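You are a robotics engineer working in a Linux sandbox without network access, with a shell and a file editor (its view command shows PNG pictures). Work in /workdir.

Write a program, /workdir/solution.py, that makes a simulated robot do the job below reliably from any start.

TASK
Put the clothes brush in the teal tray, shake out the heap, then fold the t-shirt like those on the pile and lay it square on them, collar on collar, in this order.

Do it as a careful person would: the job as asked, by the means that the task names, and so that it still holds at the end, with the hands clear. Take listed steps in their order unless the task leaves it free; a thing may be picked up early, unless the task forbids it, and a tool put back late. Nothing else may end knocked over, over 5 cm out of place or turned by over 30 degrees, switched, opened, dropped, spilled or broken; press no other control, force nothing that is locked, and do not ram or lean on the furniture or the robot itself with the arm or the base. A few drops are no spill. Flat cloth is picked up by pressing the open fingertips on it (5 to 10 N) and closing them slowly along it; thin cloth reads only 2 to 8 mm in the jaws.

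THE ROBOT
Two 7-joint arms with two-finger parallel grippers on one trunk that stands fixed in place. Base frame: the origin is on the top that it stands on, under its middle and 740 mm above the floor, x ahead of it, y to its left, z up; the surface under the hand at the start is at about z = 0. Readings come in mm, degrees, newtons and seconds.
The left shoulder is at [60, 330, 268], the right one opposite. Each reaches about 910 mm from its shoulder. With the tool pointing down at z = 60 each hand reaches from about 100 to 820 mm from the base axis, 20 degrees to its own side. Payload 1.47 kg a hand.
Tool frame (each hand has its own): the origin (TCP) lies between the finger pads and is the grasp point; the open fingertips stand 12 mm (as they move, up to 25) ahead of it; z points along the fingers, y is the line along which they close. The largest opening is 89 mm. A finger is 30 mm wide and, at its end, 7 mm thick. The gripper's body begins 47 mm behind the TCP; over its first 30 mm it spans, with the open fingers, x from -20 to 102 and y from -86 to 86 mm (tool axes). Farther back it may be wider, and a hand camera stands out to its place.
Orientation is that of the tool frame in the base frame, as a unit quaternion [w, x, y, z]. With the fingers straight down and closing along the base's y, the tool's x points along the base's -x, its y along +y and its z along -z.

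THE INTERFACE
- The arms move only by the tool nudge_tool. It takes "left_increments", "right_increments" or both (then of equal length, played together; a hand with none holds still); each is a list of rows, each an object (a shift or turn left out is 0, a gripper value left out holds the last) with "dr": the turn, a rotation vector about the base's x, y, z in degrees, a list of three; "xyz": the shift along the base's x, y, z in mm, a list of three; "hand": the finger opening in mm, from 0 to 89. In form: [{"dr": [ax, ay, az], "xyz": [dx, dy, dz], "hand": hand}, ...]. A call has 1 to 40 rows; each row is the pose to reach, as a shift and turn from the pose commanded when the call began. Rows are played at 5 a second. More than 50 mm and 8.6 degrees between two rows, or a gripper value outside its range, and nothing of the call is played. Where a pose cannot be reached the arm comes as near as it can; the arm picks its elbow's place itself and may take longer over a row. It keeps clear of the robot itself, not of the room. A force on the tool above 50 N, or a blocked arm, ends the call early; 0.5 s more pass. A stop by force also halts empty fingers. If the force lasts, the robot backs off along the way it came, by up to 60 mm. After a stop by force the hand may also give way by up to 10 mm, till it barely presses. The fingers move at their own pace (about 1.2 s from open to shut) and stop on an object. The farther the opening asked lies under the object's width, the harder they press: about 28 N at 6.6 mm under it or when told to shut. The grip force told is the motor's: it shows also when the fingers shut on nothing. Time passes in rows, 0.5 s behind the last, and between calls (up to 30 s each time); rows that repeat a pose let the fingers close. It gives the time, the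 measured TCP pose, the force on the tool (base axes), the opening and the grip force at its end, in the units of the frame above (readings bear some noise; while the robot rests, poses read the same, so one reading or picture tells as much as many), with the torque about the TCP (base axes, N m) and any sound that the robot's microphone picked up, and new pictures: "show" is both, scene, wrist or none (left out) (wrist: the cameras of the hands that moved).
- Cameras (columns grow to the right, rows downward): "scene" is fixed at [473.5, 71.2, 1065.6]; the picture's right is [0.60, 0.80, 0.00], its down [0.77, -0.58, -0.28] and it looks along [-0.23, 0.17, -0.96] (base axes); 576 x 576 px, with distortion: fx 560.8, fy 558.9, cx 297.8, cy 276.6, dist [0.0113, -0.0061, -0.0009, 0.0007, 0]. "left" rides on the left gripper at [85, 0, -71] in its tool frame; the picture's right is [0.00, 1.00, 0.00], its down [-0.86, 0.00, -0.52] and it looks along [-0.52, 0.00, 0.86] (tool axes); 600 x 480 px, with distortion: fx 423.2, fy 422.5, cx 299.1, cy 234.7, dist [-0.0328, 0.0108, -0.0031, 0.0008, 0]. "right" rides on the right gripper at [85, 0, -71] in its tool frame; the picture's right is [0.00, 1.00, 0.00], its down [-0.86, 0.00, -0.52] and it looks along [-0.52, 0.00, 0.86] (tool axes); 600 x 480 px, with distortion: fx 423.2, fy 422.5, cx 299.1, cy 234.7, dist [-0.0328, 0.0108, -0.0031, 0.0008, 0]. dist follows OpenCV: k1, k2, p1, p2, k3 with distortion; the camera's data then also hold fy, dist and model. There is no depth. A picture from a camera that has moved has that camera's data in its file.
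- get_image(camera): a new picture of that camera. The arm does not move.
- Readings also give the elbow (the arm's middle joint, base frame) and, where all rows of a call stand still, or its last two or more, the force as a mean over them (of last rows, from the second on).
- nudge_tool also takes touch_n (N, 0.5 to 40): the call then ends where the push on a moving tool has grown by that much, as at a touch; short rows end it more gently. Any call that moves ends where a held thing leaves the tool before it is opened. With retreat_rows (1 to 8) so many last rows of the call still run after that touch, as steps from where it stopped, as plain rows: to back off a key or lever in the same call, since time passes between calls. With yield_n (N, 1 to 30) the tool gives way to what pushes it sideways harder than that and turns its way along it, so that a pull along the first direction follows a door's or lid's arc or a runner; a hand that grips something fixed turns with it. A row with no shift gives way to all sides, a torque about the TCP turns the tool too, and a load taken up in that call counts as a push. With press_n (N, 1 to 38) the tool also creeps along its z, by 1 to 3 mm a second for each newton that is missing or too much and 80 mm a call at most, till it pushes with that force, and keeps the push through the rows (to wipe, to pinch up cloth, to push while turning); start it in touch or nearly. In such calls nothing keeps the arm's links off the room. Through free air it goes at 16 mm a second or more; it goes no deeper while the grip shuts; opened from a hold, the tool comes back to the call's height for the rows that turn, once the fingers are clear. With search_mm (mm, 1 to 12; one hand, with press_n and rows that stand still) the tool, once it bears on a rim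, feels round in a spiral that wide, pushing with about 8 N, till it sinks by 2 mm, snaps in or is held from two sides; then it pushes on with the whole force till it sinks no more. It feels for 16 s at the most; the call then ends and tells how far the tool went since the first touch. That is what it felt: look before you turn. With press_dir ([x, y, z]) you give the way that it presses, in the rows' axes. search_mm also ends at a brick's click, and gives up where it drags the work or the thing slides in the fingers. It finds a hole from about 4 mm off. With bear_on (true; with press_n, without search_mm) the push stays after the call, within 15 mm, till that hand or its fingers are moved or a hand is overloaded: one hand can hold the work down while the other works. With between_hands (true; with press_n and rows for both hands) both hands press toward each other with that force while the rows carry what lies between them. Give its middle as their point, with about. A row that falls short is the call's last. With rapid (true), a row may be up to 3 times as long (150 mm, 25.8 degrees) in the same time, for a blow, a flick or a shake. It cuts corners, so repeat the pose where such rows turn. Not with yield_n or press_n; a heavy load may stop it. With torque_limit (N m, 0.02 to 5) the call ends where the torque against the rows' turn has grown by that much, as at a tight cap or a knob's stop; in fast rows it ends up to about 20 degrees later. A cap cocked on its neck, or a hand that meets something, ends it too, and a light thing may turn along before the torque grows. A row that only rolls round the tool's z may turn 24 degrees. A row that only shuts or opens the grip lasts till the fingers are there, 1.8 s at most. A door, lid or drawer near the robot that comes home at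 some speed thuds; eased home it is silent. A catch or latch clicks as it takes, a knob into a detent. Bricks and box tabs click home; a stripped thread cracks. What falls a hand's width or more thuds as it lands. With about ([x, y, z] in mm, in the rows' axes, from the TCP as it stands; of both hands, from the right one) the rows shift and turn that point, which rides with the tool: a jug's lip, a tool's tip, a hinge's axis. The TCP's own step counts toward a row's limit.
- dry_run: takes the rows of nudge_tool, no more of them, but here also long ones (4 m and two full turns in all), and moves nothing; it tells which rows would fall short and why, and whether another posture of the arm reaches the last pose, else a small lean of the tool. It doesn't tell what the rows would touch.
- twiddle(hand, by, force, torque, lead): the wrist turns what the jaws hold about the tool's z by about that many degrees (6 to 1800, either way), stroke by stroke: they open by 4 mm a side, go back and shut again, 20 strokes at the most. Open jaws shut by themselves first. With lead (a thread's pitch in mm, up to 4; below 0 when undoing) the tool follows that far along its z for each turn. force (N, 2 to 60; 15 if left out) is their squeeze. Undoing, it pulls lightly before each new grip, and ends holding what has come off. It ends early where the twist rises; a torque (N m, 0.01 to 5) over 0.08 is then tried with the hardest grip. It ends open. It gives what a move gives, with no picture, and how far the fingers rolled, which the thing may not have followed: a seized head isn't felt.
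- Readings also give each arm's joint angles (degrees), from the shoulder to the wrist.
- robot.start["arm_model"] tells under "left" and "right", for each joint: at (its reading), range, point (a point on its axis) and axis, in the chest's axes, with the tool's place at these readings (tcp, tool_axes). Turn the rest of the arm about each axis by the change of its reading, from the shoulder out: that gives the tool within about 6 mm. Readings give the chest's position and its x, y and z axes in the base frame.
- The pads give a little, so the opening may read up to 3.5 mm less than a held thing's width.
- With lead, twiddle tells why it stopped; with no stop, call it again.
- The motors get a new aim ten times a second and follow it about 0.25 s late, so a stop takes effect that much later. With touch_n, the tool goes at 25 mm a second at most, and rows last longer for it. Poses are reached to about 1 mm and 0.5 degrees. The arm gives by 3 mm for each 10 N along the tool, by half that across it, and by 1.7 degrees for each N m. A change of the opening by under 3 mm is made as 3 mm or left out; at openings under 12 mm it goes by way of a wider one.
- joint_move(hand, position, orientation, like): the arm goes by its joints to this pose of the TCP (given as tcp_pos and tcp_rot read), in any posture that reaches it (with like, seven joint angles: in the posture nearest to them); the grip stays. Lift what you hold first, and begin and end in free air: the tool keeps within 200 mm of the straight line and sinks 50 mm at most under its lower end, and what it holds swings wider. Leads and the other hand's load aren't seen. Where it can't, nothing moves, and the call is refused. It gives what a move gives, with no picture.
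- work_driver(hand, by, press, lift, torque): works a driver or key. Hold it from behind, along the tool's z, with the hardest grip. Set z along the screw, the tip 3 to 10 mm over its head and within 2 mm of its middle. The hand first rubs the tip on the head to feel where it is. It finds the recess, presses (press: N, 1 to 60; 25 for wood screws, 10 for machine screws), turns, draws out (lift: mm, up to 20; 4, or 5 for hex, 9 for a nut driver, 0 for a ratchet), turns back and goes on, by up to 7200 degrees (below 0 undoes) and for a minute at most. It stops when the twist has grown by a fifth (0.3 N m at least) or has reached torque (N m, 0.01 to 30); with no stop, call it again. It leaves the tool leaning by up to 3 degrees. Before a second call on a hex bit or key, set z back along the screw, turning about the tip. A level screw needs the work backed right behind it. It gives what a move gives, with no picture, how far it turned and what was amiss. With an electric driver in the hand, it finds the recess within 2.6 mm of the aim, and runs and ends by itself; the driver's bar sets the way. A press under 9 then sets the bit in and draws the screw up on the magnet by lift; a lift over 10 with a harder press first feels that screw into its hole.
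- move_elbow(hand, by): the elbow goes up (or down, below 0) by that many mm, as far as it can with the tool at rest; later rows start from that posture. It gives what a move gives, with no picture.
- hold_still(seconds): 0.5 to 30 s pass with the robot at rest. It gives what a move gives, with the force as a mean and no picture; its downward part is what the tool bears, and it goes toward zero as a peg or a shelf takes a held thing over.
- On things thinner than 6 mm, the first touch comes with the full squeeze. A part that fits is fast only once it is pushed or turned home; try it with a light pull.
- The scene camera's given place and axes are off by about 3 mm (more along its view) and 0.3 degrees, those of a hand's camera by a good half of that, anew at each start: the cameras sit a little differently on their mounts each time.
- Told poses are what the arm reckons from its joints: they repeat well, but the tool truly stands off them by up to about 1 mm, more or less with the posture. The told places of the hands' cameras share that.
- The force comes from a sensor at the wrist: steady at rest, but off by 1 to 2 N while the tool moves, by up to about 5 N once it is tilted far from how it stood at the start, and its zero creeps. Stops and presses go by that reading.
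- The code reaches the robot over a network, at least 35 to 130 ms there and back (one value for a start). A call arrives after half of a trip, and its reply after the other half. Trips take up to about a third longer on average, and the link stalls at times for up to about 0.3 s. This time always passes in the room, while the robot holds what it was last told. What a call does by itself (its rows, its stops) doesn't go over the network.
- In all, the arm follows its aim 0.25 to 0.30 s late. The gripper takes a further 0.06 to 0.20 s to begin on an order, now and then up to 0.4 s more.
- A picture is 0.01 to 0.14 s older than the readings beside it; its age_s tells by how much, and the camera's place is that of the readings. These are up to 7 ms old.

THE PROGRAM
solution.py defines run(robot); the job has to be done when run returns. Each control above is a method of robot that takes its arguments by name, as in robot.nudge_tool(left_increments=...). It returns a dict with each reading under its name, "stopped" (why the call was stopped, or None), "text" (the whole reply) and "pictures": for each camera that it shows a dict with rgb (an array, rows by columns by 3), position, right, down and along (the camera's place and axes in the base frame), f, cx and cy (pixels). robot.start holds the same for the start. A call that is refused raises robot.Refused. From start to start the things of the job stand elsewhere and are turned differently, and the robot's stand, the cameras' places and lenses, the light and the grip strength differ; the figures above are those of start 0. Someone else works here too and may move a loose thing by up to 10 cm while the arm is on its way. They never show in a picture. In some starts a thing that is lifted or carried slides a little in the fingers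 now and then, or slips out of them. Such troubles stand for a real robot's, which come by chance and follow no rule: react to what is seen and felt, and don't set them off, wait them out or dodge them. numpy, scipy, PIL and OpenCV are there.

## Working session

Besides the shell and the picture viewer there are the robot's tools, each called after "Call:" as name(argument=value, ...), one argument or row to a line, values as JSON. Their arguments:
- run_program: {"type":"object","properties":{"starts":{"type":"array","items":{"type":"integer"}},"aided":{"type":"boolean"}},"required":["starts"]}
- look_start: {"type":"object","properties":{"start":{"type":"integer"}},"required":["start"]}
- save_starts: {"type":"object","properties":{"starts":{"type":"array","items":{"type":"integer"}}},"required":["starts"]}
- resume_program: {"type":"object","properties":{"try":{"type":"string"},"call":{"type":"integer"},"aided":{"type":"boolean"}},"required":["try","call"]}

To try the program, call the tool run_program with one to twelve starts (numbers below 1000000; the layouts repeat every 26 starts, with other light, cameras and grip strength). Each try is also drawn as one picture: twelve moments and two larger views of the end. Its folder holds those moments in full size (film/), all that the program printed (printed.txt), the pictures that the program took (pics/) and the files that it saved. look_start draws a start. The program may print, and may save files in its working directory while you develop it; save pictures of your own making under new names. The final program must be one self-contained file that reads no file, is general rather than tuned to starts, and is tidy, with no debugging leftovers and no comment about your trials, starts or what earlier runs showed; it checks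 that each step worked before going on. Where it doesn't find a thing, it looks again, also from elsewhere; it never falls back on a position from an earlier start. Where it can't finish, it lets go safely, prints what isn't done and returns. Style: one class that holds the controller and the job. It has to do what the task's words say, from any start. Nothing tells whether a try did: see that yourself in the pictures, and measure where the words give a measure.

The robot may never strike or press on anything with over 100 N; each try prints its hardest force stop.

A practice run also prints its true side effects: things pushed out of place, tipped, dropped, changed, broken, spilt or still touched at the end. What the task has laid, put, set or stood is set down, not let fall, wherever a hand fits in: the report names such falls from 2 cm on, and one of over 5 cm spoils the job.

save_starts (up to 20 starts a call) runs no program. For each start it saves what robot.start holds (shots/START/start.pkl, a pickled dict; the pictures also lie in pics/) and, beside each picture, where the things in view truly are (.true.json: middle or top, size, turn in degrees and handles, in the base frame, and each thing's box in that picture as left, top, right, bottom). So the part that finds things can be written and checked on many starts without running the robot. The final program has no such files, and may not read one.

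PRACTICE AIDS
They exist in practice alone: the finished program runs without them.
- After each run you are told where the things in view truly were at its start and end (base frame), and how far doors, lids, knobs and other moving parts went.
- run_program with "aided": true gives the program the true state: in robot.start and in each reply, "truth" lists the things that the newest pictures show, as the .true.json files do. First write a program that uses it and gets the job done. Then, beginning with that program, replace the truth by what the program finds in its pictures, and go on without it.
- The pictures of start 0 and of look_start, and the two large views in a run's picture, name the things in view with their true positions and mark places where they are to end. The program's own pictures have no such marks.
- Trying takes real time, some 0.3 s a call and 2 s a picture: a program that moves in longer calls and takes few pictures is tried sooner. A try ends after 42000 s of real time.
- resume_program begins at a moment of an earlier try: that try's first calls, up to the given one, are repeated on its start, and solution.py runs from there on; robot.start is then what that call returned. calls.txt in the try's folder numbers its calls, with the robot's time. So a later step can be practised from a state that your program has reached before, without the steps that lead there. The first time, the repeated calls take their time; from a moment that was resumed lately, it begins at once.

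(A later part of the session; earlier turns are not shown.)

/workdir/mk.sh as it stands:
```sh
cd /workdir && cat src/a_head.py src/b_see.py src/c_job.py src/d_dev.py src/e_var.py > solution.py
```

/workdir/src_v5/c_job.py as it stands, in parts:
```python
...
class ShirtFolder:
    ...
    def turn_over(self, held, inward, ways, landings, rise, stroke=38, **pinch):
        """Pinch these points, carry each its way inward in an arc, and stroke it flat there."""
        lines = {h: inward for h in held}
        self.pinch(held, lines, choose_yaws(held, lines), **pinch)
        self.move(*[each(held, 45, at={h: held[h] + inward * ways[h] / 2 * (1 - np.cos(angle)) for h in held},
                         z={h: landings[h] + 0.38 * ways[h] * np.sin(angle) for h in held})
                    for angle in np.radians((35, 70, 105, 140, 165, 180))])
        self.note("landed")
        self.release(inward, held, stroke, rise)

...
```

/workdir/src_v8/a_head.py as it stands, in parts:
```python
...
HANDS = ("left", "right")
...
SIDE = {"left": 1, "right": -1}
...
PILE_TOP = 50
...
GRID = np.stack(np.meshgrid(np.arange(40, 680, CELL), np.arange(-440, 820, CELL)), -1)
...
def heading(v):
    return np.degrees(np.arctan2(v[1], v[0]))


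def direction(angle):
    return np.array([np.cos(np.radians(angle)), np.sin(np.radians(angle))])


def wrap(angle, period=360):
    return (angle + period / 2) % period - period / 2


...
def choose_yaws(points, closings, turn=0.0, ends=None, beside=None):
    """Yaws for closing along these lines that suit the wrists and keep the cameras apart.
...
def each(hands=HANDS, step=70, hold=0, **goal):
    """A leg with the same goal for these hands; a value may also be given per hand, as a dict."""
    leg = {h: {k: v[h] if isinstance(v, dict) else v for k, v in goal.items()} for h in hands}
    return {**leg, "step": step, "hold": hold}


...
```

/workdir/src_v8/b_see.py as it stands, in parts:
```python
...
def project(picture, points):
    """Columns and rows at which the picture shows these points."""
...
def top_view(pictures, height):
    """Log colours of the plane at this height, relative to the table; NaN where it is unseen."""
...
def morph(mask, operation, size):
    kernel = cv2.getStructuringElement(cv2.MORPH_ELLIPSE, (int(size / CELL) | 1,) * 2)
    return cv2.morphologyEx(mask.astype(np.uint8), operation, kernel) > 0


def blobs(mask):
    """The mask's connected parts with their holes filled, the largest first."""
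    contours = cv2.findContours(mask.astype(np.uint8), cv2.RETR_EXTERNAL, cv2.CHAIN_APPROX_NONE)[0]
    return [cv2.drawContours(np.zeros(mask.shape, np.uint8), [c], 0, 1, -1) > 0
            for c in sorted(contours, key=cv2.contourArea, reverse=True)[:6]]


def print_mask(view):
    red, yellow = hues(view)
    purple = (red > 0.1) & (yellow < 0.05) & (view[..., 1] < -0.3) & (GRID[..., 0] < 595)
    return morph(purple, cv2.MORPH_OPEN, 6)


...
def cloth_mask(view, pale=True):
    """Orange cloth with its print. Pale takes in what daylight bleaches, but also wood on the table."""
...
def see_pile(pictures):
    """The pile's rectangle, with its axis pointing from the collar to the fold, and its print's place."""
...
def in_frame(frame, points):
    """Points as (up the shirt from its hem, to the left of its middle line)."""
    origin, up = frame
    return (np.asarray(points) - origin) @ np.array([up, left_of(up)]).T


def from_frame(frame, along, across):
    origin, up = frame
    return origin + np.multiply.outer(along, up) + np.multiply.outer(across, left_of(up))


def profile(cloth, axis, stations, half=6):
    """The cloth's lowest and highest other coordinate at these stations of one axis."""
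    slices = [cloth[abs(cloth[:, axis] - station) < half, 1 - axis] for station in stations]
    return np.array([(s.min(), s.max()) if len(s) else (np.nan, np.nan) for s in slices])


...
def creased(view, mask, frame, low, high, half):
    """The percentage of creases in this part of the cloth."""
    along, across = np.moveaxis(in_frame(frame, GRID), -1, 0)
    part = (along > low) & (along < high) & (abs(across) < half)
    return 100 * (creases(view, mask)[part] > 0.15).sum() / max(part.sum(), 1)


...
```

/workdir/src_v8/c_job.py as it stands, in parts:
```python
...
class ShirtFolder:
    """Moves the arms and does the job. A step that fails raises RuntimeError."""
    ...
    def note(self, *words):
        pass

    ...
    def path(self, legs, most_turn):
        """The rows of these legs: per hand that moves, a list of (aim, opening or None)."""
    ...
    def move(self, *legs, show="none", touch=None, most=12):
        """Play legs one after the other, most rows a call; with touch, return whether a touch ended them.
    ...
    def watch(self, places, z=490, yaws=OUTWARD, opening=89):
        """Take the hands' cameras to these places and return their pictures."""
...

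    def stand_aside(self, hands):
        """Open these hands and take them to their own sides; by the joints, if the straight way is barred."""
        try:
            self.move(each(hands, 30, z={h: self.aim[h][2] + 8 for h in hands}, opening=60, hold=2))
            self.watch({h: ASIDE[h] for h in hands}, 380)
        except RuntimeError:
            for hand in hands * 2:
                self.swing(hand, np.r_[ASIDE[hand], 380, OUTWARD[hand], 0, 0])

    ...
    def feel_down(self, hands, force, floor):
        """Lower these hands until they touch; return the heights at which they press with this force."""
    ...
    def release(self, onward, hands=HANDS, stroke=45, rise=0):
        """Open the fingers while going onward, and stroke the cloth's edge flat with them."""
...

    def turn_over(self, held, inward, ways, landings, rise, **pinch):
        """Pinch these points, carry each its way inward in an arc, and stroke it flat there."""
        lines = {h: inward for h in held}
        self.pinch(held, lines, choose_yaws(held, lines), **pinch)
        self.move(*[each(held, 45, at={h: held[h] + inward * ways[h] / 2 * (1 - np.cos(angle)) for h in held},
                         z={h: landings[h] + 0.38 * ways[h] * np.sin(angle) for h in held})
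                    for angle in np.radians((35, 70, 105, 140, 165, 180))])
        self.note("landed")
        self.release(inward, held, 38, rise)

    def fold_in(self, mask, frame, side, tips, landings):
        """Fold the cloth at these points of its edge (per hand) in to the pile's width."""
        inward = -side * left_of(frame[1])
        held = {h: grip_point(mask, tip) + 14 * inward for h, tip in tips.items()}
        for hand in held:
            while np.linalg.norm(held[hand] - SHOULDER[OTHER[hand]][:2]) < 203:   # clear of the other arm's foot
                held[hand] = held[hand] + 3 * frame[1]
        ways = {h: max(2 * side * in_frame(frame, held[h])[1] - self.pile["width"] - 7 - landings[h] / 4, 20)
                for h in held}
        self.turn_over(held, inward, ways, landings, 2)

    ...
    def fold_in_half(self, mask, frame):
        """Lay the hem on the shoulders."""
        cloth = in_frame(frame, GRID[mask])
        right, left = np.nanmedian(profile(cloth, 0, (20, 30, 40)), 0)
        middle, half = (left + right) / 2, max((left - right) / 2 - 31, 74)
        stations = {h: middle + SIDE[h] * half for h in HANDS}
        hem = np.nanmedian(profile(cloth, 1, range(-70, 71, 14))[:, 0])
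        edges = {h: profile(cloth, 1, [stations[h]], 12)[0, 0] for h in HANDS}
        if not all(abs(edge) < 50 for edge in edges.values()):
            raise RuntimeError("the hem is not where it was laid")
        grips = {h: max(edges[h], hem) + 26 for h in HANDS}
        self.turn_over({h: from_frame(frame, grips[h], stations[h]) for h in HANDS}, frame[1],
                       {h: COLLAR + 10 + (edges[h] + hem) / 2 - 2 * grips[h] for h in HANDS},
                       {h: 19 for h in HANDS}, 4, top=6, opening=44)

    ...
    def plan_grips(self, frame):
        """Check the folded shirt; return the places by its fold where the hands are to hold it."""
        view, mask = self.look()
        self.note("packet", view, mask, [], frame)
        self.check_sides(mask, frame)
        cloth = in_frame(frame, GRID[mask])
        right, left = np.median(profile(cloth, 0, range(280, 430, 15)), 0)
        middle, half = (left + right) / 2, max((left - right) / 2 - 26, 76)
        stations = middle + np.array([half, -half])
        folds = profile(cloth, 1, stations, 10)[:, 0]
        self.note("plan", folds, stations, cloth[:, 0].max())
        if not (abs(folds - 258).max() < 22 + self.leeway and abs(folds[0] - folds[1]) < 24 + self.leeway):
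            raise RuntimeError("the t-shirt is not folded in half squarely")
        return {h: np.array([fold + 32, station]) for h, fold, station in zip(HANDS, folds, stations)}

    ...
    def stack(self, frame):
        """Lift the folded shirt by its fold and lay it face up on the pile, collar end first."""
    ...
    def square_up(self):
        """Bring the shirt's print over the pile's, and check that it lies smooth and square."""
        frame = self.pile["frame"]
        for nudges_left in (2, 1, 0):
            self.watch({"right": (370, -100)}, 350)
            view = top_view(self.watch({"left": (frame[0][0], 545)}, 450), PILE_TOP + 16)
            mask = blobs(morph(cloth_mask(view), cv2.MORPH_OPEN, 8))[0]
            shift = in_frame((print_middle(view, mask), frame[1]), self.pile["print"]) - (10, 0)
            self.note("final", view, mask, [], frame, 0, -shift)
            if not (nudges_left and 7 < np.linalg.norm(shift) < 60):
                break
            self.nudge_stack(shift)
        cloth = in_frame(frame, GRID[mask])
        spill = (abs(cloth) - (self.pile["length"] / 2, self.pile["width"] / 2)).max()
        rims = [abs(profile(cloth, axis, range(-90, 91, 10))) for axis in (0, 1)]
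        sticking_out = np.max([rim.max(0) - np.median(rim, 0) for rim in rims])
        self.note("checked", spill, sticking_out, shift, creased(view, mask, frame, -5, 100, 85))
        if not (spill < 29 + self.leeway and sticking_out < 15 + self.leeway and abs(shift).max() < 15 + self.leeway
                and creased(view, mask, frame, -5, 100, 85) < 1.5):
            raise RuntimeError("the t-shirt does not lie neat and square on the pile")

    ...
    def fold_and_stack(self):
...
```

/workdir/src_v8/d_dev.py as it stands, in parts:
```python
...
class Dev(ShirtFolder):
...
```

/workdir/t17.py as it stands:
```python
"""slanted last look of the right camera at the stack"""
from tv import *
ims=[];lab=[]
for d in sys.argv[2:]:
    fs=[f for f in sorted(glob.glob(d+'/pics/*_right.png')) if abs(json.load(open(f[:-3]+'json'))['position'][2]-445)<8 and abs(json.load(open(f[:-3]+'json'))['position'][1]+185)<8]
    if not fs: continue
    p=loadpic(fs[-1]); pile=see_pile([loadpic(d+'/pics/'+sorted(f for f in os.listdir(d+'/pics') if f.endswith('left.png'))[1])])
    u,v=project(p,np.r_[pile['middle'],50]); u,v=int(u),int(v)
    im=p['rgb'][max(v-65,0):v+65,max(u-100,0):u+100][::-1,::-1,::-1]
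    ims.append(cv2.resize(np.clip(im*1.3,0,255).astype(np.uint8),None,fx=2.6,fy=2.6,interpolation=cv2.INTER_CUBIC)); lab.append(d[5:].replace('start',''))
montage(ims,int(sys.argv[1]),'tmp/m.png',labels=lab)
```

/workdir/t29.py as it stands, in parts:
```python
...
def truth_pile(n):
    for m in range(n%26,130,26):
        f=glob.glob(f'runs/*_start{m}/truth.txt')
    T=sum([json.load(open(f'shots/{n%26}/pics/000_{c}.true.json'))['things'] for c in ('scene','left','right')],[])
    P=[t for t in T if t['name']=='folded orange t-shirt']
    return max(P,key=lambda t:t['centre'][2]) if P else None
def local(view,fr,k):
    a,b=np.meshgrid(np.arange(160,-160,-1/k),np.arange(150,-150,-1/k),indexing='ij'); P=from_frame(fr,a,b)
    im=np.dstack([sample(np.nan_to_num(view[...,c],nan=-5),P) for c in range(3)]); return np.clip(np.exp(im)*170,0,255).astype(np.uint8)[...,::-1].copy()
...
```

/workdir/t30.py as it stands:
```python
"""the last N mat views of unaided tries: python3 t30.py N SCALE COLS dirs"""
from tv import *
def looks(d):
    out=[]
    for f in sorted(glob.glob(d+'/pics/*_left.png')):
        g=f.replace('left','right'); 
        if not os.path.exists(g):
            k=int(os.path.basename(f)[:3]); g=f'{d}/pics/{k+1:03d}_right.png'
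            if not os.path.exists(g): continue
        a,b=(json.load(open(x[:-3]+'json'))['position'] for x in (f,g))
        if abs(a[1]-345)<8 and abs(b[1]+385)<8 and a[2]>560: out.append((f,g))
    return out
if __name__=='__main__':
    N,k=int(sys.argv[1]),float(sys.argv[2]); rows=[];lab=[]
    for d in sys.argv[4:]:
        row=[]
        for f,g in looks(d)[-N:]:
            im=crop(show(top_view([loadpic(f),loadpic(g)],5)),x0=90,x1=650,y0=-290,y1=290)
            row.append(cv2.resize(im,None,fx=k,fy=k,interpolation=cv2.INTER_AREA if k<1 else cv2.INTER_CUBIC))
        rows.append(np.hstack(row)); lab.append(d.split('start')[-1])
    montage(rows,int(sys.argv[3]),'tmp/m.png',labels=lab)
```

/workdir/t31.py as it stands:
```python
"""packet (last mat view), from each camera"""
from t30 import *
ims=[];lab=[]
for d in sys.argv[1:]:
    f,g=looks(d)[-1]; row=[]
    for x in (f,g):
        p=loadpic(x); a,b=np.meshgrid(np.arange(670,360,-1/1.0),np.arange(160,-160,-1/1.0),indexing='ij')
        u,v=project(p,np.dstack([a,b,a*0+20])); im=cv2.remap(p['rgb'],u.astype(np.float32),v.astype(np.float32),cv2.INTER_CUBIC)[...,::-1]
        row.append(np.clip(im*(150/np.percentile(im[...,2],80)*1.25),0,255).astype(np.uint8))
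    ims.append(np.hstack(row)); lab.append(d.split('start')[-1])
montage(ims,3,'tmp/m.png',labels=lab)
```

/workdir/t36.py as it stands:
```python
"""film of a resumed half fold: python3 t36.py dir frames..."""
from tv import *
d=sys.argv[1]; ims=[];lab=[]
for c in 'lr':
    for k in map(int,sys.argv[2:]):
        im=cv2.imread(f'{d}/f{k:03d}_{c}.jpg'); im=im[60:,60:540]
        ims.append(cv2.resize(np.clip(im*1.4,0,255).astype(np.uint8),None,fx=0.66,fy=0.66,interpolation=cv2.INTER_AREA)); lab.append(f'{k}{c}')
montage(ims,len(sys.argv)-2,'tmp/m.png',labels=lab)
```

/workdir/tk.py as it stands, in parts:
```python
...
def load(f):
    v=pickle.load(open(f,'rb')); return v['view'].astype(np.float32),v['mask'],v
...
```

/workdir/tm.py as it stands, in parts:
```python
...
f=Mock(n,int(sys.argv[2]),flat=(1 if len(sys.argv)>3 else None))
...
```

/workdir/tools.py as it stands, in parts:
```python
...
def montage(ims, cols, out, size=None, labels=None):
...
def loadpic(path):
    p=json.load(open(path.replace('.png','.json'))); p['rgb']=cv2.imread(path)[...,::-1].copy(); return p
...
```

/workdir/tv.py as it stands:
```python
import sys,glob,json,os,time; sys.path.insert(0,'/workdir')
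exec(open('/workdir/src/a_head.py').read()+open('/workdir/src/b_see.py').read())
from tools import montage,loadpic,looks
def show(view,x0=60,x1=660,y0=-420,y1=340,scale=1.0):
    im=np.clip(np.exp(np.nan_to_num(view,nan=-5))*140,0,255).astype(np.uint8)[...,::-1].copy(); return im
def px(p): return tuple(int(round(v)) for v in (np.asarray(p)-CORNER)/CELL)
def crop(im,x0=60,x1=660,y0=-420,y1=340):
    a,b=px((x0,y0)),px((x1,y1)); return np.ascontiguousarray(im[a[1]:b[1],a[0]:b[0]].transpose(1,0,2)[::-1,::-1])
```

View /workdir/tmp/m.png

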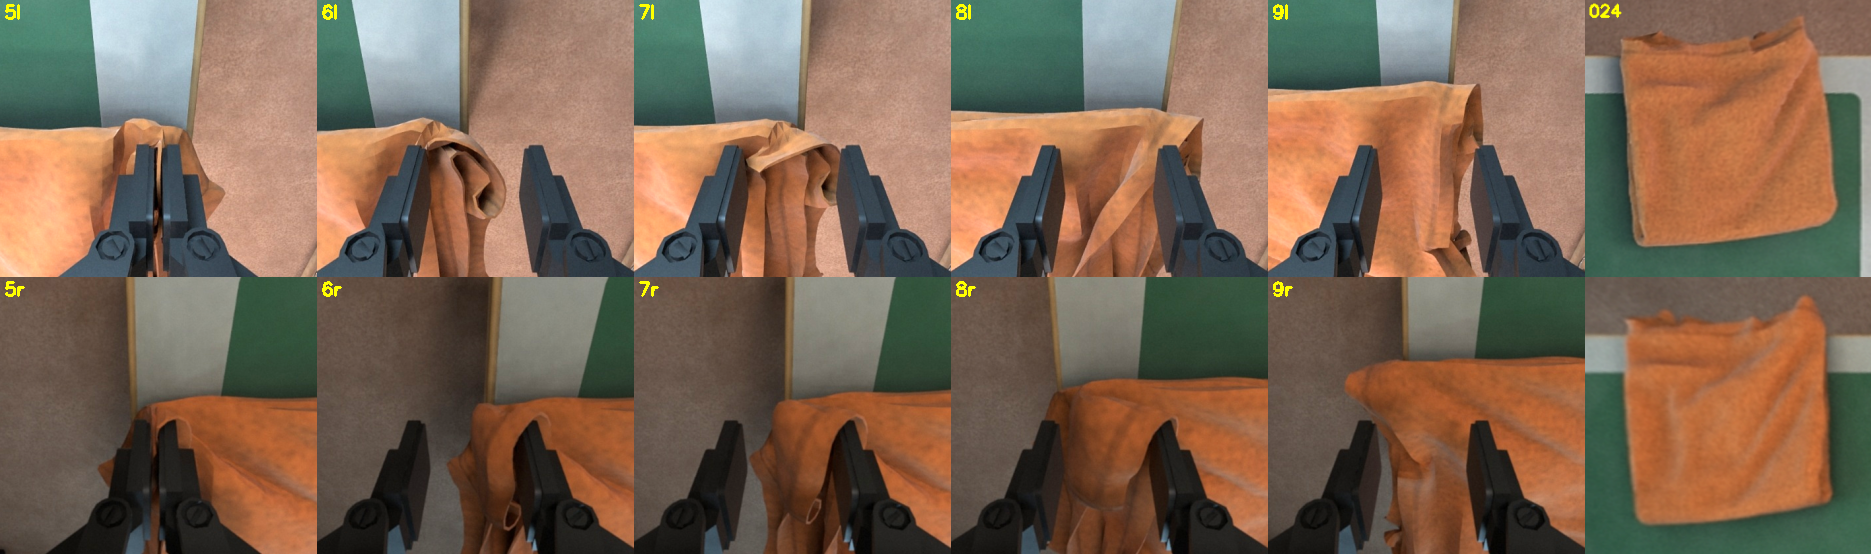

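```bash
cd /workdir && python3 - <<'EOF'
s=open('src/c_job.py').read()
def rep(a,b):
    global s
    assert s.count(a)==1,(a,s.count(a)); s=s.replace(a,b)
rep("def turn_over(self, held, inward, ways, landings, rise, **pinch):","def turn_over(self, held, inward, ways, landings, stroke, rise, **pinch):")
rep("self.release(inward, held, 38, rise)","self.release(inward, held, stroke, rise)")
rep("self.turn_over(held, inward, ways, landings, 2)","self.turn_over(held, inward, ways, landings, 38, 2)")
rep("max((left - right) / 2 - 31, 74)","max((left - right) / 2 - 22, 74)")
rep("COLLAR + 10 + (edges[h] + hem)","COLLAR + 4 + (edges[h] + hem)")
rep("{h: 19 for h in HANDS}, 4, top=6, opening=44)","{h: 19 for h in HANDS}, 24, 22, top=6, opening=44)")
rep("abs(folds - 258)","abs(folds - 253)")
rep("""            view = top_view(self.watch({"left": (frame[0][0], 545)}, 450), PILE_TOP + 16)
""","""            view = top_view(self.watch_from_above(frame[0]), PILE_TOP + 16)
""")
rep('self.pile["print"]) - (10, 0)','self.pile["print"]) - (12, 0)')
rep('''    def stand_aside(self, hands):''','''    def watch_from_above(self, point):
        """Return the left camera's picture from straight above this point, with the hand leant for it."""
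        self.watch({"left": point}, 450)
        self.move(each(["left"], hold=2, at=point - (0, 47), lean=(0, 20)), show="wrist")
        return [self.reading["pictures"]["left"]]

    def stand_aside(self, hands):''')
open('src/c_job.py','w').write(s)
EOF
grep -n "def square_up" -A48 src/c_job.py
cat > src/x_back.py <<'EOF'


class Back(Half):
    first=True
    def fold_in_half(s,mask,frame): return (Half if s.first else Dev).fold_in_half(s,mask,frame)
    def spread_out(s):
        if not s.first: return Dev.spread_out(s)
        view=top_view([s.robot.start['pictures'][h] for h in HANDS],5); return blobs(cloth_mask(view)&(GRID[...,1]<300))[0],s.frame0
    def fold_sides(s,mask,frame): return mask if s.first else Dev.fold_sides(s,mask,frame)
    def square_up(s):
        first,s.first=s.first,False
        Dev.square_up(s)
        if first: raise RuntimeError('forced')
    def take_back(s): s.film=True; ShirtFolder.take_back(s); s.film=False
def run(robot):
    j=Back(robot); j.frame0,j.pile=pickle.load(open('/workdir/tmp/state107.pkl','rb')); j.shaken=True
    j.unloaded={h:np.array(robot.start[h+'_force']) for h in HANDS}
    try: j.fold_and_stack()
    except Exception: traceback.print_exc(file=j.f); j.f.flush(); print('exception')
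EOF
sh mk.sh; MOCKFLAT=1 timeout 500 python3 tm.py 1 1 flat 2>&1 | tail -5; cat tm.py | head -30
```

```text
609:    def square_up(self):
610-        """Bring the shirt's print over the pile's, and check that it lies smooth and square."""
611-        frame = self.pile["frame"]
612-        for nudges_left in (2, 1, 0):
613-            self.watch({"right": (370, -100)}, 350)
614-            view = top_view(self.watch_from_above(frame[0]), PILE_TOP + 16)
615-            mask = blobs(morph(cloth_mask(view), cv2.MORPH_OPEN, 8))[0]
616-            shift = in_frame((print_middle(view, mask), frame[1]), self.pile["print"]) - (12, 0)
617-            self.note("final", view, mask, [], frame, 0, -shift)
618-            if not (nudges_left and 7 < np.linalg.norm(shift) < 60):
619-                break
620-            self.nudge_stack(shift)
621-        cloth = in_frame(frame, GRID[mask])
622-        spill = (abs(cloth) - (self.pile["length"] / 2, self.pile["width"] / 2)).max()
623-        rims = [abs(profile(cloth, axis, range(-90, 91, 10))) for axis in (0, 1)]
624-        sticking_out = np.max([rim.max(0) - np.median(rim, 0) for rim in rims])
625-        self.note("checked", spill, sticking_out, shift, creased(view, mask, frame, -5, 100, 85))
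626-        if not (spill < 29 + self.leeway and sticking_out < 15 + self.leeway and abs(shift).max() < 15 + self.leeway
627-                and creased(view, mask, frame, -5, 100, 85) < 1.5):
628-            raise RuntimeError("the t-shirt does not lie neat and square on the pile")
629-
630-    def take_back(self):
631-        """Bring the shirt back from the pile to the mat, unless a part of it lies there."""
632-        try:
633-            self.look()
634-        except RuntimeError:
635-            self.stand_aside(["right"])
636-            self.pinch_corner("left", from_frame(self.pile["frame"], -40, -30), self.pile["axis"], PILE_TOP + 16)
637-            self.let_go()
638-
639-    def fold_and_stack(self):
640-        for attempt in range(self.ATTEMPTS):
641-            try:
642-                if self.stacked:
643-                    self.take_back()
644-                mask, frame = self.spread_out()
645-                self.stacked = False
646-                self.leeway = 3 * attempt + 100 * (attempt == self.ATTEMPTS - 1 or self.reading["t"] > self.LAST_CALL)
647-                self.fold_in_half(self.fold_sides(mask, frame), frame)
648-                self.stack(frame)
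649-                self.leeway = 3 * attempt
650-                return self.square_up()
651-            except RuntimeError as trouble:
652-                self.note("trouble", trouble)
653-                if attempt == self.ATTEMPTS - 1 or self.reading["t"] > self.LAST_CALL:
654-                    raise
655-                self.let_go()
656-
657-    def run(self):
Not done: shake out the t-shirt, fold it and lay it on the pile (the t-shirt does not lie neat and square on the pile)
robot time 93.3000000000005
import sys,os,runpy,glob,pickle; sys.path.insert(0,'/workdir')
from mock import Mock
import numpy as np
n=int(sys.argv[1]); d=f'/workdir/tmp/mock_start{n}'; os.makedirs(d,exist_ok=True); os.chdir(d); os.system('rm -f v*.pkl text.txt')
f=Mock(n,int(sys.argv[2]),flat=(1 if len(sys.argv)>3 else None))
runpy.run_path('/workdir/solution.py')['run'](f); print('robot time',f.t)
```

```bash
cd /workdir && cat src/a_head.py src/b_see.py src/c_job.py src/d_dev.py src/x_half.py src/x_back.py > solution.py && python3 -c "import solution"
```

```text
(no output)
```

Call:
resume_program(
  try="019_start107",
  call=116,
)

```text
start 107: the program ran to its end; ended at 567 s after 130 calls; force stops 0; side effects: none; picture: runs/025_start107/film.png
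truly, at the start (base frame, mm): clothes brush middle [479.0, 255.0, 15.0], turned 69.0 degrees; teal tray top [428.0, 647.0, 4.0], turned 85.0 degrees; orange t-shirt middle [432.0, 29.0, 37.0], its own corners (two of the hem, then the upper outer ends) [[349.0, 38.0, 2.0], [440.0, 55.0, 2.0], [450.0, -73.0, 1.0], [375.0, 103.0, 1.0]], the middle of its top edge [528.0, -35.0, 2.0], 17% lying open; folded orange t-shirt middle [348.0, 448.0, 40.0], turned 97.0 degrees; folded orange t-shirt middle [347.0, 440.0, 19.0], turned 94.0 degrees; shirt board middle [350.0, 447.0, 5.0], turned 96.0 degrees; teal tray middle [428.0, 647.0, 10.0], turned 85.0 degrees; yellow duster middle [118.0, 658.0, 22.0], its own corners [[-4.0, 639.0, 21.0], [58.0, 664.0, 0.0], [226.0, 642.0, 2.0], [251.0, 664.0, 25.0]], 20% lying open
truly, at the end (base frame, mm): clothes brush middle [429.0, 648.0, 19.0], turned 85.0 degrees; teal tray top [428.0, 647.0, 4.0], turned 85.0 degrees; orange t-shirt middle [365.0, 451.0, 68.0], its own corners (two of the hem, then the upper outer ends) [[273.0, 406.0, 61.0], [264.0, 521.0, 59.0], [344.0, 411.0, 83.0], [350.0, 481.0, 55.0]], the middle of its top edge [242.0, 435.0, 52.0], 27% lying open; folded orange t-shirt middle [348.0, 448.0, 40.0], turned 97.0 degrees
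```

```bash
cd /workdir && cut -d'|' -f1 runs/025_start107/log.txt | grep -vE 'pressed|pinched|landed' | cut -c1-140; cat > t39.py <<'EOF'
"""all straight-down looks at the pile: python3 t39.py COLS SCALE dirs"""
from tv import *
exec(open('t29.py').read().split("ims=[];")[0])
ims=[];lab=[];k=float(sys.argv[2])
for d in sys.argv[3:]:
    n=int(d.split('start')[-1]); t=truth_pile(n)
    fs=[f for f in sorted(glob.glob(d+'/pics/*_left.png')) if -0.25<json.load(open(f[:-3]+'json'))['along'][1]<-0.15 and json.load(open(f[:-3]+'json'))['position'][2]>540]
    if not os.environ.get('ALL'): fs=fs[-1:]
    for f in fs:
        p=loadpic(f)
        if t: fr=(np.array(t['centre'][:2]),direction(t['yaw']-90))
        else: fr=see_pile([loadpic(sorted(glob.glob(d+'/pics/*_left.png'))[1])])['frame']
        v=top_view([p],66); m=blobs(morph(cloth_mask(v),cv2.MORPH_OPEN,8))[0]; c=in_frame(fr,GRID[m])
        ends=profile(c,1,range(-90,91,6),3); sides=profile(c,0,range(-90,101,6),3)
        e=np.nanmedian(ends,0); s=np.nanmedian(sides,0)
        out=[e[0]-c[:,0].min(),c[:,0].max()-e[1],s[0]-c[:,1].min(),c[:,1].max()-s[1]]
        pm=blobs(print_mask(v)&m)[0]; q=in_frame(fr,GRID[pm]); u=np.linalg.svd(q-q.mean(0),full_matrices=False)[2][0]
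        print(n,'true' if t else 'seen','box %.0fx%.0f'%tuple(np.ptp(c,axis=0)),'size %.0fx%.0f'%(e[1]-e[0],s[1]-s[0]),'edges',np.round([e[0]+122,e[1]-122,s[0]+107.5,s[1]-107.5]),'out',np.round(out),'print',q.mean(0).round(),'turn',round(wrap(heading(u),180)),'crease %.1f'%creased(v,m,fr,-5,100,85))
        im=local(v,fr,k)
        for sg in (1,-1): im[int(k*(160+sg*122)),::6]=255; im[::6,int(k*(150+sg*107))]=255
        ims.append(im); lab.append(str(n)+' '+os.path.basename(f)[:3])
montage(ims,int(sys.argv[1]),'tmp/m.png',labels=lab)
EOF
ALL=1 python3 t39.py 4 1.2 runs/025_start107
```

```text
#7 294/294 packet v01 ([149,-3] [1,0.02]) 
#7 294/294 sides 12.9 
#7 294/294 plan [258,267] [74,-87] 504.8 
#10 302/415 scooped 
#11 304/519 lifted 
#14 310/674 above 
#17 315/841 down 
#22 323/931 final v02 ([354,449] [1,0.09]) 0 [3,0] 
#22 323/931 checked 16.4 11.4 [-3,-0] 0.0 
#22 323/931 trouble forced 
#41 356/1489 state v03 shoulders 98.0 ([39,-91] [0.96,0.28]) 1 (250 223 68) 1.1 0.0 
#48 374/1829 tail v04 
#53 388/2173 tail v05 
#58 399/2461 stretch 326 0.2 
#59 400/2484 stretch 356 0.2 
#60 401/2506 stretch 386 0.1 
#61 402/2527 stretch 416 0.2 
#62 403/2551 stretch 446 0.4 
#63 404/2571 stretch 476 0.8 
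#64 404/2592 stretch 494 1.2 
#65 405/2613 stretch 512 2.2 
#71 422/2918 state v06 shoulders 43.0 ([139,-221] [0.43,0.9]) 0 (263 247 17) 1.6 0.2 
#75 432/3123 stretch 268 0.4 
#76 433/3152 stretch 298 3.4 
#82 450/3662 state v07 hem 5.0 ([558,34] [-1,-0.05]) 1 (22 25 15) 1.1 0.0 
#87 461/3792 stretch 313 0.1 
#88 462/3807 stretch 343 1.6 
#89 463/3822 stretch 361 4.2 
#95 478/4029 state v08 hem -4.0 ([146,7] [1,-0.02]) 0 (6 5 13) 0.0 0.0 
#95 478/4029 cuffs {'left': np.True_, 'right': np.True_} 
#97 490/4161 stroked 
#99 494/4185 state v09 hem 1.0 ([147,6] [1,-0]) 0 (8 4 11) 0.0 0.0 
#99 494/4185 cuffs {} 
#104 507/4349 side v10 ([147,6] [1,-0]) 
#109 520/4492 side v11 ([147,6] [1,-0]) 
#109 520/4492 sides 5.8 
#115 536/4756 packet v12 ([147,6] [1,-0]) 
#115 536/4756 sides 3.8 
#115 536/4756 plan [249,250] [77,-77] 489.6 
#118 544/4853 scooped 
#119 547/4939 lifted 
#122 552/5093 above 
#125 558/5278 down 
#130 566/5374 final v13 ([354,450] [1,0.1]) 0 [0.7,-1.4] 
#130 566/5374 checked 9.9 12.1 [-0.7,1.4] 0.0 
107 true box 236x239 size 226x222 edges [14. -3. -1.  5.] out [ 9.  1. 10.  7.] print [66. -2.] turn -9 crease 0.0
107 true box 569x327 size nanx283 edges [  nan   nan -628. -560.] out [nan nan 16. 28.] print [  65. -474.] turn 30 crease 0.0
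107 true box 252x215 size 235x205 edges [15.  6.  7. -3.] out [11.  6.  7.  3.] print [64. -3.] turn -6 crease 0.0/workdir/t39.py:15: RuntimeWarning: All-NaN slice encountered
  e=np.nanmedian(ends,0); s=np.nanmedian(sides,0)
```

View /workdir/tmp/m.png

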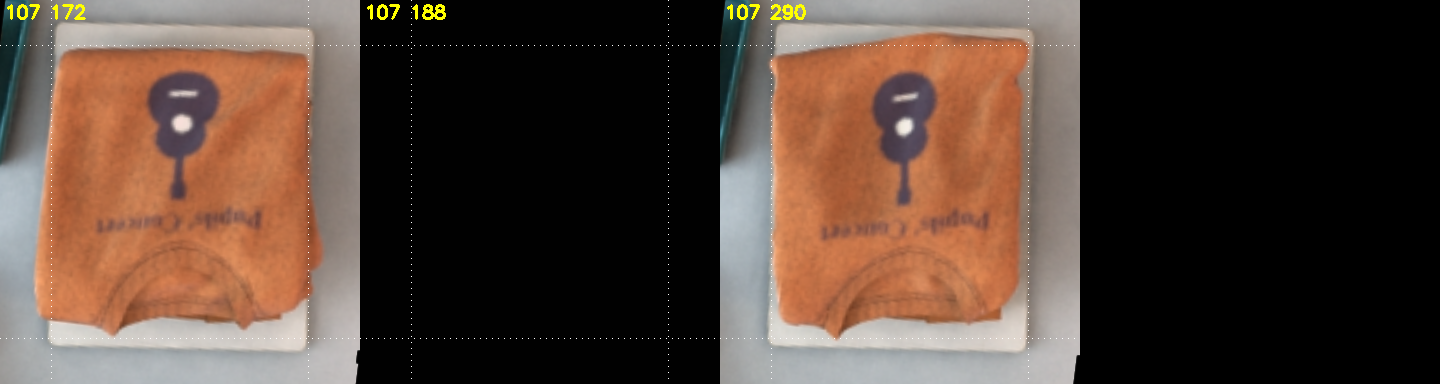

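```bash
cd /workdir && grep -E 'pressed|pinched|landed|scooped|lifted|above|down' runs/025_start107/log.txt | tail -8 | cut -c1-120; python3 t36.py runs/025_start107 111 114 118 125 126 127 && cp tmp/m.png tmp/a.png && python3 t17.py 1 runs/025_start107 && cp tmp/m.png tmp/b.png && python3 t31.py runs/025_start107 && python3 -c "
import cv2,numpy as np
a=cv2.imread('tmp/a.png');b=cv2.imread('tmp/b.png');c=cv2.imread('tmp/m.png')[:,:640]
row=np.zeros((max(b.shape[0],c.shape[0]),a.shape[1],3),np.uint8); row[:b.shape[0],:b.shape[1]]=b; row[:c.shape[0],600:1240]=c
cv2.imwrite('tmp/m.png',np.vstack([a,row]))"
```

```text
#110 523/4512 pressed | l [148,88,4] o44.5 Fz2.5 r [148,-76,4] o44.5 Fz2.6
#111 525/4561 pinched | l [170,87,4] o3.5 Fz7.0 r [170,-75,4] o3.5 Fz6.8
#113 531/4698 landed | l [596,86,19] o3.1 Fz0.3 r [597,-77,19] o3.5 Fz0.3
#117 542/4788 pressed | l [406,82,4] o46.4 Fz4.6 r [406,-71,4] o46.4 Fz5.4
#118 544/4853 scooped | l [426,81,10] o7.4 Fz5.8 r [425,-71,9] o8.2 Fz4.9
#119 547/4939 lifted | l [613,81,266] o7.0 Fz-0.1 r [613,-74,265] o7.4 Fz-0.7
#122 552/5093 above | l [224,513,286] o7.0 Fz-0.3 r [238,361,285] o8.2 Fz-1.0
#125 558/5278 down | l [417,533,88] o7.0 Fz0.4 r [433,380,94] o8.2 Fz-1.3[ WARN:0@0.289] global loadsave.cpp:275 findDecoder imread_('runs/025_start107/f126_l.jpg'): can't open/read file: check file path/integrity
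Traceback (most recent call last):
  File "/workdir/t36.py", line 6, in <module>
    im=cv2.imread(f'{d}/f{k:03d}_{c}.jpg'); im=im[60:,60:540]
                                               ~~^^^^^^^^^^^^
TypeError: 'NoneType' object is not subscriptable
```

View /workdir/tmp/m.png

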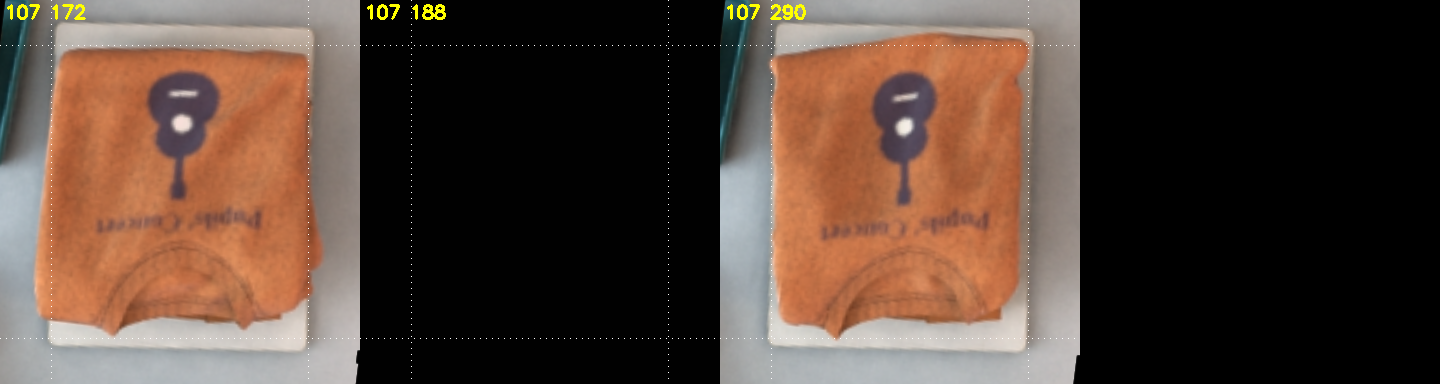

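```bash
cd /workdir && python3 t36.py runs/025_start107 111 114 118 124 125 127 && cp tmp/m.png tmp/a.png && python3 t17.py 1 runs/025_start107 && cp tmp/m.png tmp/b.png && python3 t31.py runs/025_start107 && python3 -c "
import cv2,numpy as np
a=cv2.imread('tmp/a.png');b=cv2.imread('tmp/b.png');c=cv2.imread('tmp/m.png')[:,:640]
row=np.zeros((max(b.shape[0],c.shape[0]),a.shape[1],3),np.uint8); row[:b.shape[0],:b.shape[1]]=b; row[:c.shape[0],600:1240]=c
cv2.imwrite('tmp/m.png',np.vstack([a,row]))" && echo ok
```

```text
Traceback (most recent call last):
  File "/workdir/t17.py", line 8, in <module>
    u,v=project(p,np.r_[pile['middle'],50]); u,v=int(u),int(v)
                        ~~~~^^^^^^^^^^
TypeError: 'NoneType' object is not subscriptable
```

```bash
cd /workdir && python3 t31.py runs/025_start107 && python3 - <<'EOF' && echo ok
from tv import *
d='runs/025_start107'
fs=[f for f in sorted(glob.glob(d+'/pics/*_right.png')) if abs(json.load(open(f[:-3]+'json'))['position'][2]-445)<8 and abs(json.load(open(f[:-3]+'json'))['position'][1]+185)<8]
a=cv2.imread('tmp/a.png');c=cv2.imread('tmp/m.png')[:,:640]
row=np.zeros((340,a.shape[1],3),np.uint8); row[:c.shape[0],1100:1740]=c
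for i,f in enumerate(fs[-2:]):
    p=loadpic(f); u,v=map(int,project(p,np.r_[354,449,50])); im=p['rgb'][max(v-65,0):v+65,max(u-100,0):u+100][::-1,::-1,::-1]
    b=cv2.resize(np.clip(im*1.6,0,255).astype(np.uint8),None,fx=2.6,fy=2.6,interpolation=cv2.INTER_CUBIC); row[:b.shape[0],i*530:i*530+b.shape[1]]=b
cv2.imwrite('tmp/m.png',np.vstack([a,row]))
EOF
```

```text
ok
```

View /workdir/tmp/m.png

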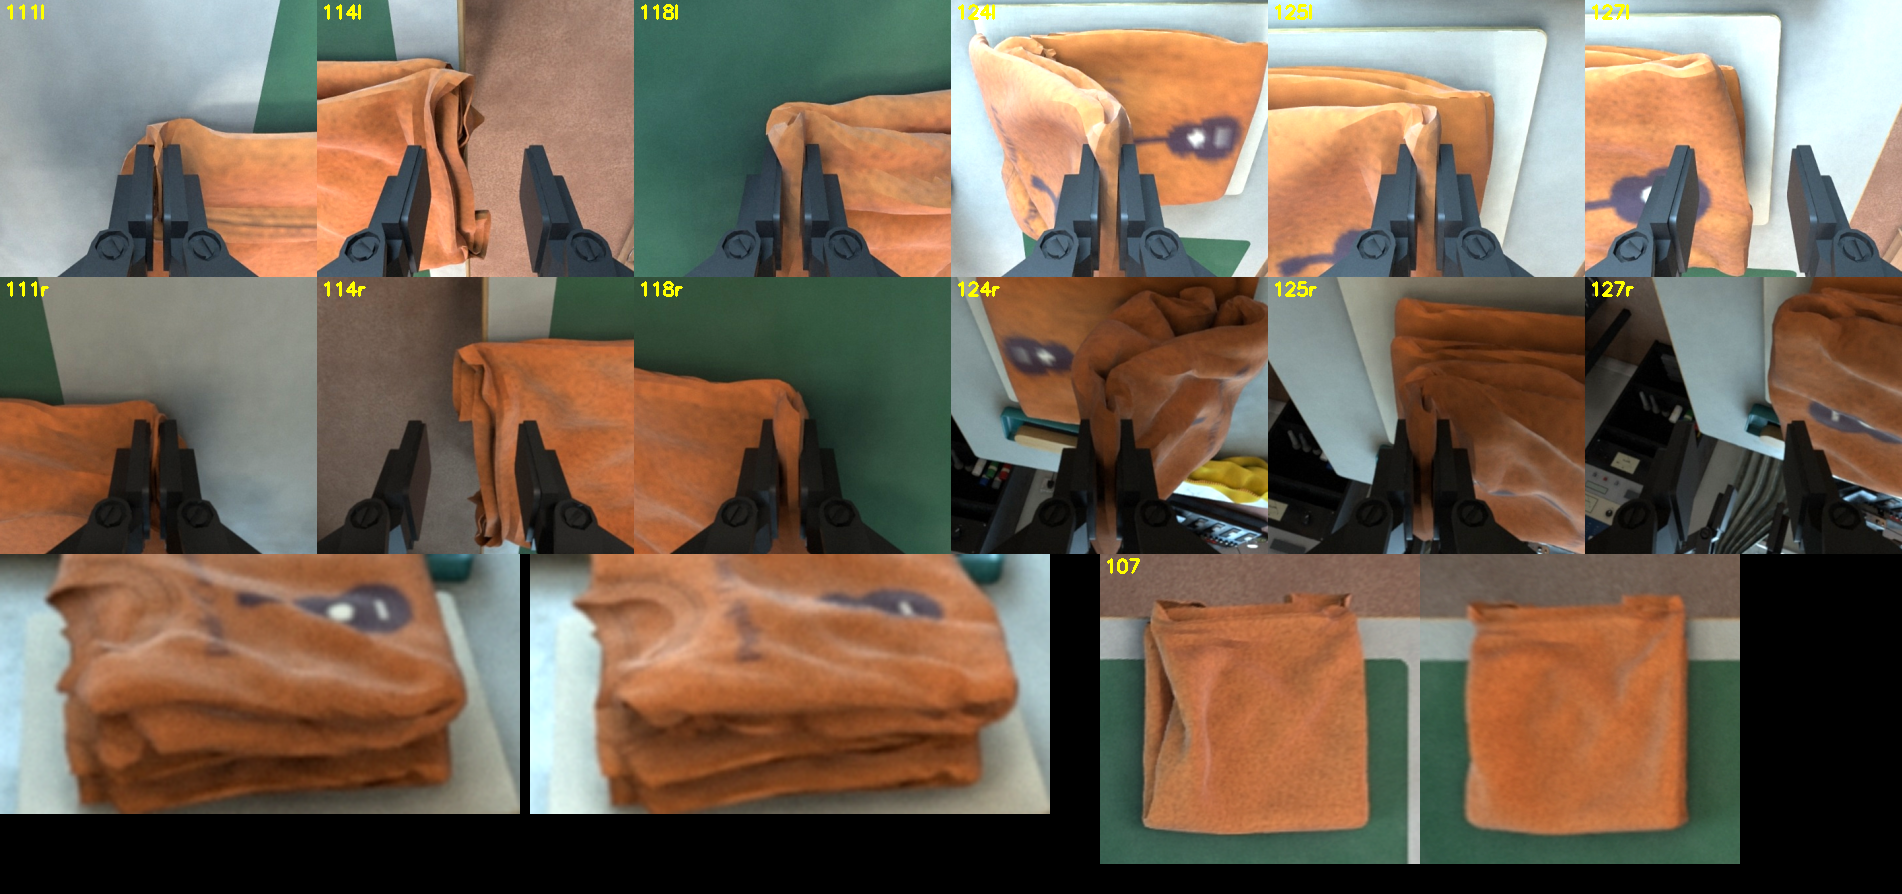

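```bash
cd /workdir && cp -r src src_v9a && python3 - <<'EOF'
s=open('src/c_job.py').read()
def rep(a,b):
    global s
    assert s.count(a)==1,(a,s.count(a)); s=s.replace(a,b)
rep("def turn_over(self, held, inward, ways, landings, stroke, rise, **pinch):","def turn_over(self, held, inward, ways, landings, rise, **pinch):")
rep("self.release(inward, held, stroke, rise)","self.release(inward, held, 38, rise)")
rep("self.turn_over(held, inward, ways, landings, 38, 2)","self.turn_over(held, inward, ways, landings, 2)")
rep("max((left - right) / 2 - 22, 74)","max((left - right) / 2 - 31, 74)")
rep("COLLAR + 4 + (edges[h] + hem)","COLLAR + 10 + (edges[h] + hem)")
rep("{h: 19 for h in HANDS}, 24, 22, top=6, opening=44)","{h: 19 for h in HANDS}, 4, top=6, opening=44)")
rep("abs(folds - 253)","abs(folds - 258)")
rep('self.pile["print"]) - (12, 0)','self.pile["print"]) - (10, 0)')
rep("""        sticking_out = np.max([rim.max(0) - np.median(rim, 0) for rim in rims])
        self.note("checked", spill, sticking_out, shift, creased(view, mask, frame, -5, 100, 85))
        if not (spill < 29 + self.leeway and sticking_out < 15 + self.leeway and abs(shift).max() < 15 + self.leeway
                and creased(view, mask, frame, -5, 100, 85) < 1.5):
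""","""        at_sides, at_ends = (np.max(rim.max(0) - np.median(rim, 0)) for rim in rims)   # what sticks out
        self.note("checked", spill, at_sides, at_ends, shift, creased(view, mask, frame, -5, 100, 85))
        if not (np.all([spill, at_sides, at_ends, *abs(shift)] < self.leeway + np.array([29, 13, 15, 15, 15]))
                and creased(view, mask, frame, -5, 100, 85) < 1.5):
""")
open('src/c_job.py','w').write(s)
EOF
diff src/c_job.py src_v8/c_job.py
cat > src/x_pat.py <<'EOF'


def run(robot):
    j=Dev(robot); frame,j.pile=pickle.load(open('/workdir/tmp/state107.pkl','rb')); j.shaken=True; j.film=True
    j.unloaded={h:np.array(robot.start[h+'_force']) for h in HANDS}
    try:
        view=top_view([robot.start['pictures'][h] for h in HANDS],5); mask=blobs(cloth_mask(view)&(GRID[...,1]<300))[0]
        j.fold_in_half(mask,frame); j.stack(frame)
        with contextlib.suppress(RuntimeError): j.square_up()
        fr=j.pile['frame']
        def side():
            j.move({'left':dict(at=fr[0]+(-10,130),z=170,yaw=-90,lean=(0,-38),opening=89),'hold':2},show='wrist'); j.note('sideview'); j.watch({'left':fr[0]},300)
        side()
        for along in (85,20,-45):
            places={h:from_frame(fr,along,SIDE[h]*72) for h in HANDS}; yaws=choose_yaws(places,{h:fr[1] for h in HANDS})
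            j.move(each(step=100,at=places,z=190 if along==85 else 110,yaw=yaws,opening=30),each(step=40,z=PILE_TOP+45),each(step=12,z=PILE_TOP+16))
            j.feel_down(HANDS,4,PILE_TOP+3); j.note('patted'); j.move(each(step=30,z=110))
        j.watch({'right':(370,-100)},350)
        for along in (85,20,-35):
            j.move(each(['left'],100,at=from_frame(fr,along,0),z=110,yaw=-180,opening=50),each(['left'],12,z=PILE_TOP+16))
            j.feel_down(['left'],4,PILE_TOP+3); j.note('patted'); j.move(each(['left'],30,z=110))
        j.watch({'left':fr[0]},300); side()
        j.square_up()
    except Exception: traceback.print_exc(file=j.f); j.f.flush(); print('exception')
EOF
cat src/a_head.py src/b_see.py src/c_job.py src/d_dev.py src/x_pat.py > solution.py && python3 -c "import solution"
```

```text
147,152d146
<     def watch_from_above(self, point):
<         """Return the left camera's picture from straight above this point, with the hand leant for it."""
<         self.watch({"left": point}, 450)
<         self.move(each(["left"], hold=2, at=point - (0, 47), lean=(0, 20)), show="wrist")
<         return [self.reading["pictures"]["left"]]
< 
614c608
<             view = top_view(self.watch_from_above(frame[0]), PILE_TOP + 16)
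---
>             view = top_view(self.watch({"left": (frame[0][0], 545)}, 450), PILE_TOP + 16)
624,626c618,620
<         at_sides, at_ends = (np.max(rim.max(0) - np.median(rim, 0)) for rim in rims)   # what sticks out
<         self.note("checked", spill, at_sides, at_ends, shift, creased(view, mask, frame, -5, 100, 85))
<         if not (np.all([spill, at_sides, at_ends, *abs(shift)] < self.leeway + np.array([29, 13, 15, 15, 15]))
---
>         sticking_out = np.max([rim.max(0) - np.median(rim, 0) for rim in rims])
>         self.note("checked", spill, sticking_out, shift, creased(view, mask, frame, -5, 100, 85))
>         if not (spill < 29 + self.leeway and sticking_out < 15 + self.leeway and abs(shift).max() < 15 + self.leeway
```

Call:
resume_program(
  try="019_start107",
  call=116,
  aided=true,
)

```text
start 107: the program ran to its end; ended at 373 s after 56 calls; force stops 0; side effects: none; picture: runs/026_start107/film.png
truly, at the start (base frame, mm): clothes brush middle [479.0, 255.0, 15.0], turned 69.0 degrees; teal tray top [428.0, 647.0, 4.0], turned 85.0 degrees; orange t-shirt middle [432.0, 29.0, 37.0], its own corners (two of the hem, then the upper outer ends) [[349.0, 38.0, 2.0], [440.0, 55.0, 2.0], [450.0, -73.0, 1.0], [375.0, 103.0, 1.0]], the middle of its top edge [528.0, -35.0, 2.0], 17% lying open; folded orange t-shirt middle [348.0, 448.0, 40.0], turned 97.0 degrees; folded orange t-shirt middle [347.0, 440.0, 19.0], turned 94.0 degrees; shirt board middle [350.0, 447.0, 5.0], turned 96.0 degrees; teal tray middle [428.0, 647.0, 10.0], turned 85.0 degrees; yellow duster middle [118.0, 658.0, 22.0], its own corners [[-4.0, 639.0, 21.0], [58.0, 664.0, 0.0], [226.0, 642.0, 2.0], [251.0, 664.0, 25.0]], 20% lying open
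truly, at the end (base frame, mm): clothes brush middle [429.0, 648.0, 19.0], turned 85.0 degrees; teal tray top [428.0, 647.0, 4.0], turned 85.0 degrees; orange t-shirt middle [363.0, 454.0, 62.0], its own corners (two of the hem, then the upper outer ends) [[300.0, 355.0, 52.0], [261.0, 537.0, 60.0], [335.0, 413.0, 59.0], [335.0, 473.0, 56.0]], the middle of its top edge [241.0, 453.0, 52.0], 28% lying open; folded orange t-shirt middle [348.0, 448.0, 40.0], turned 97.0 degrees
```

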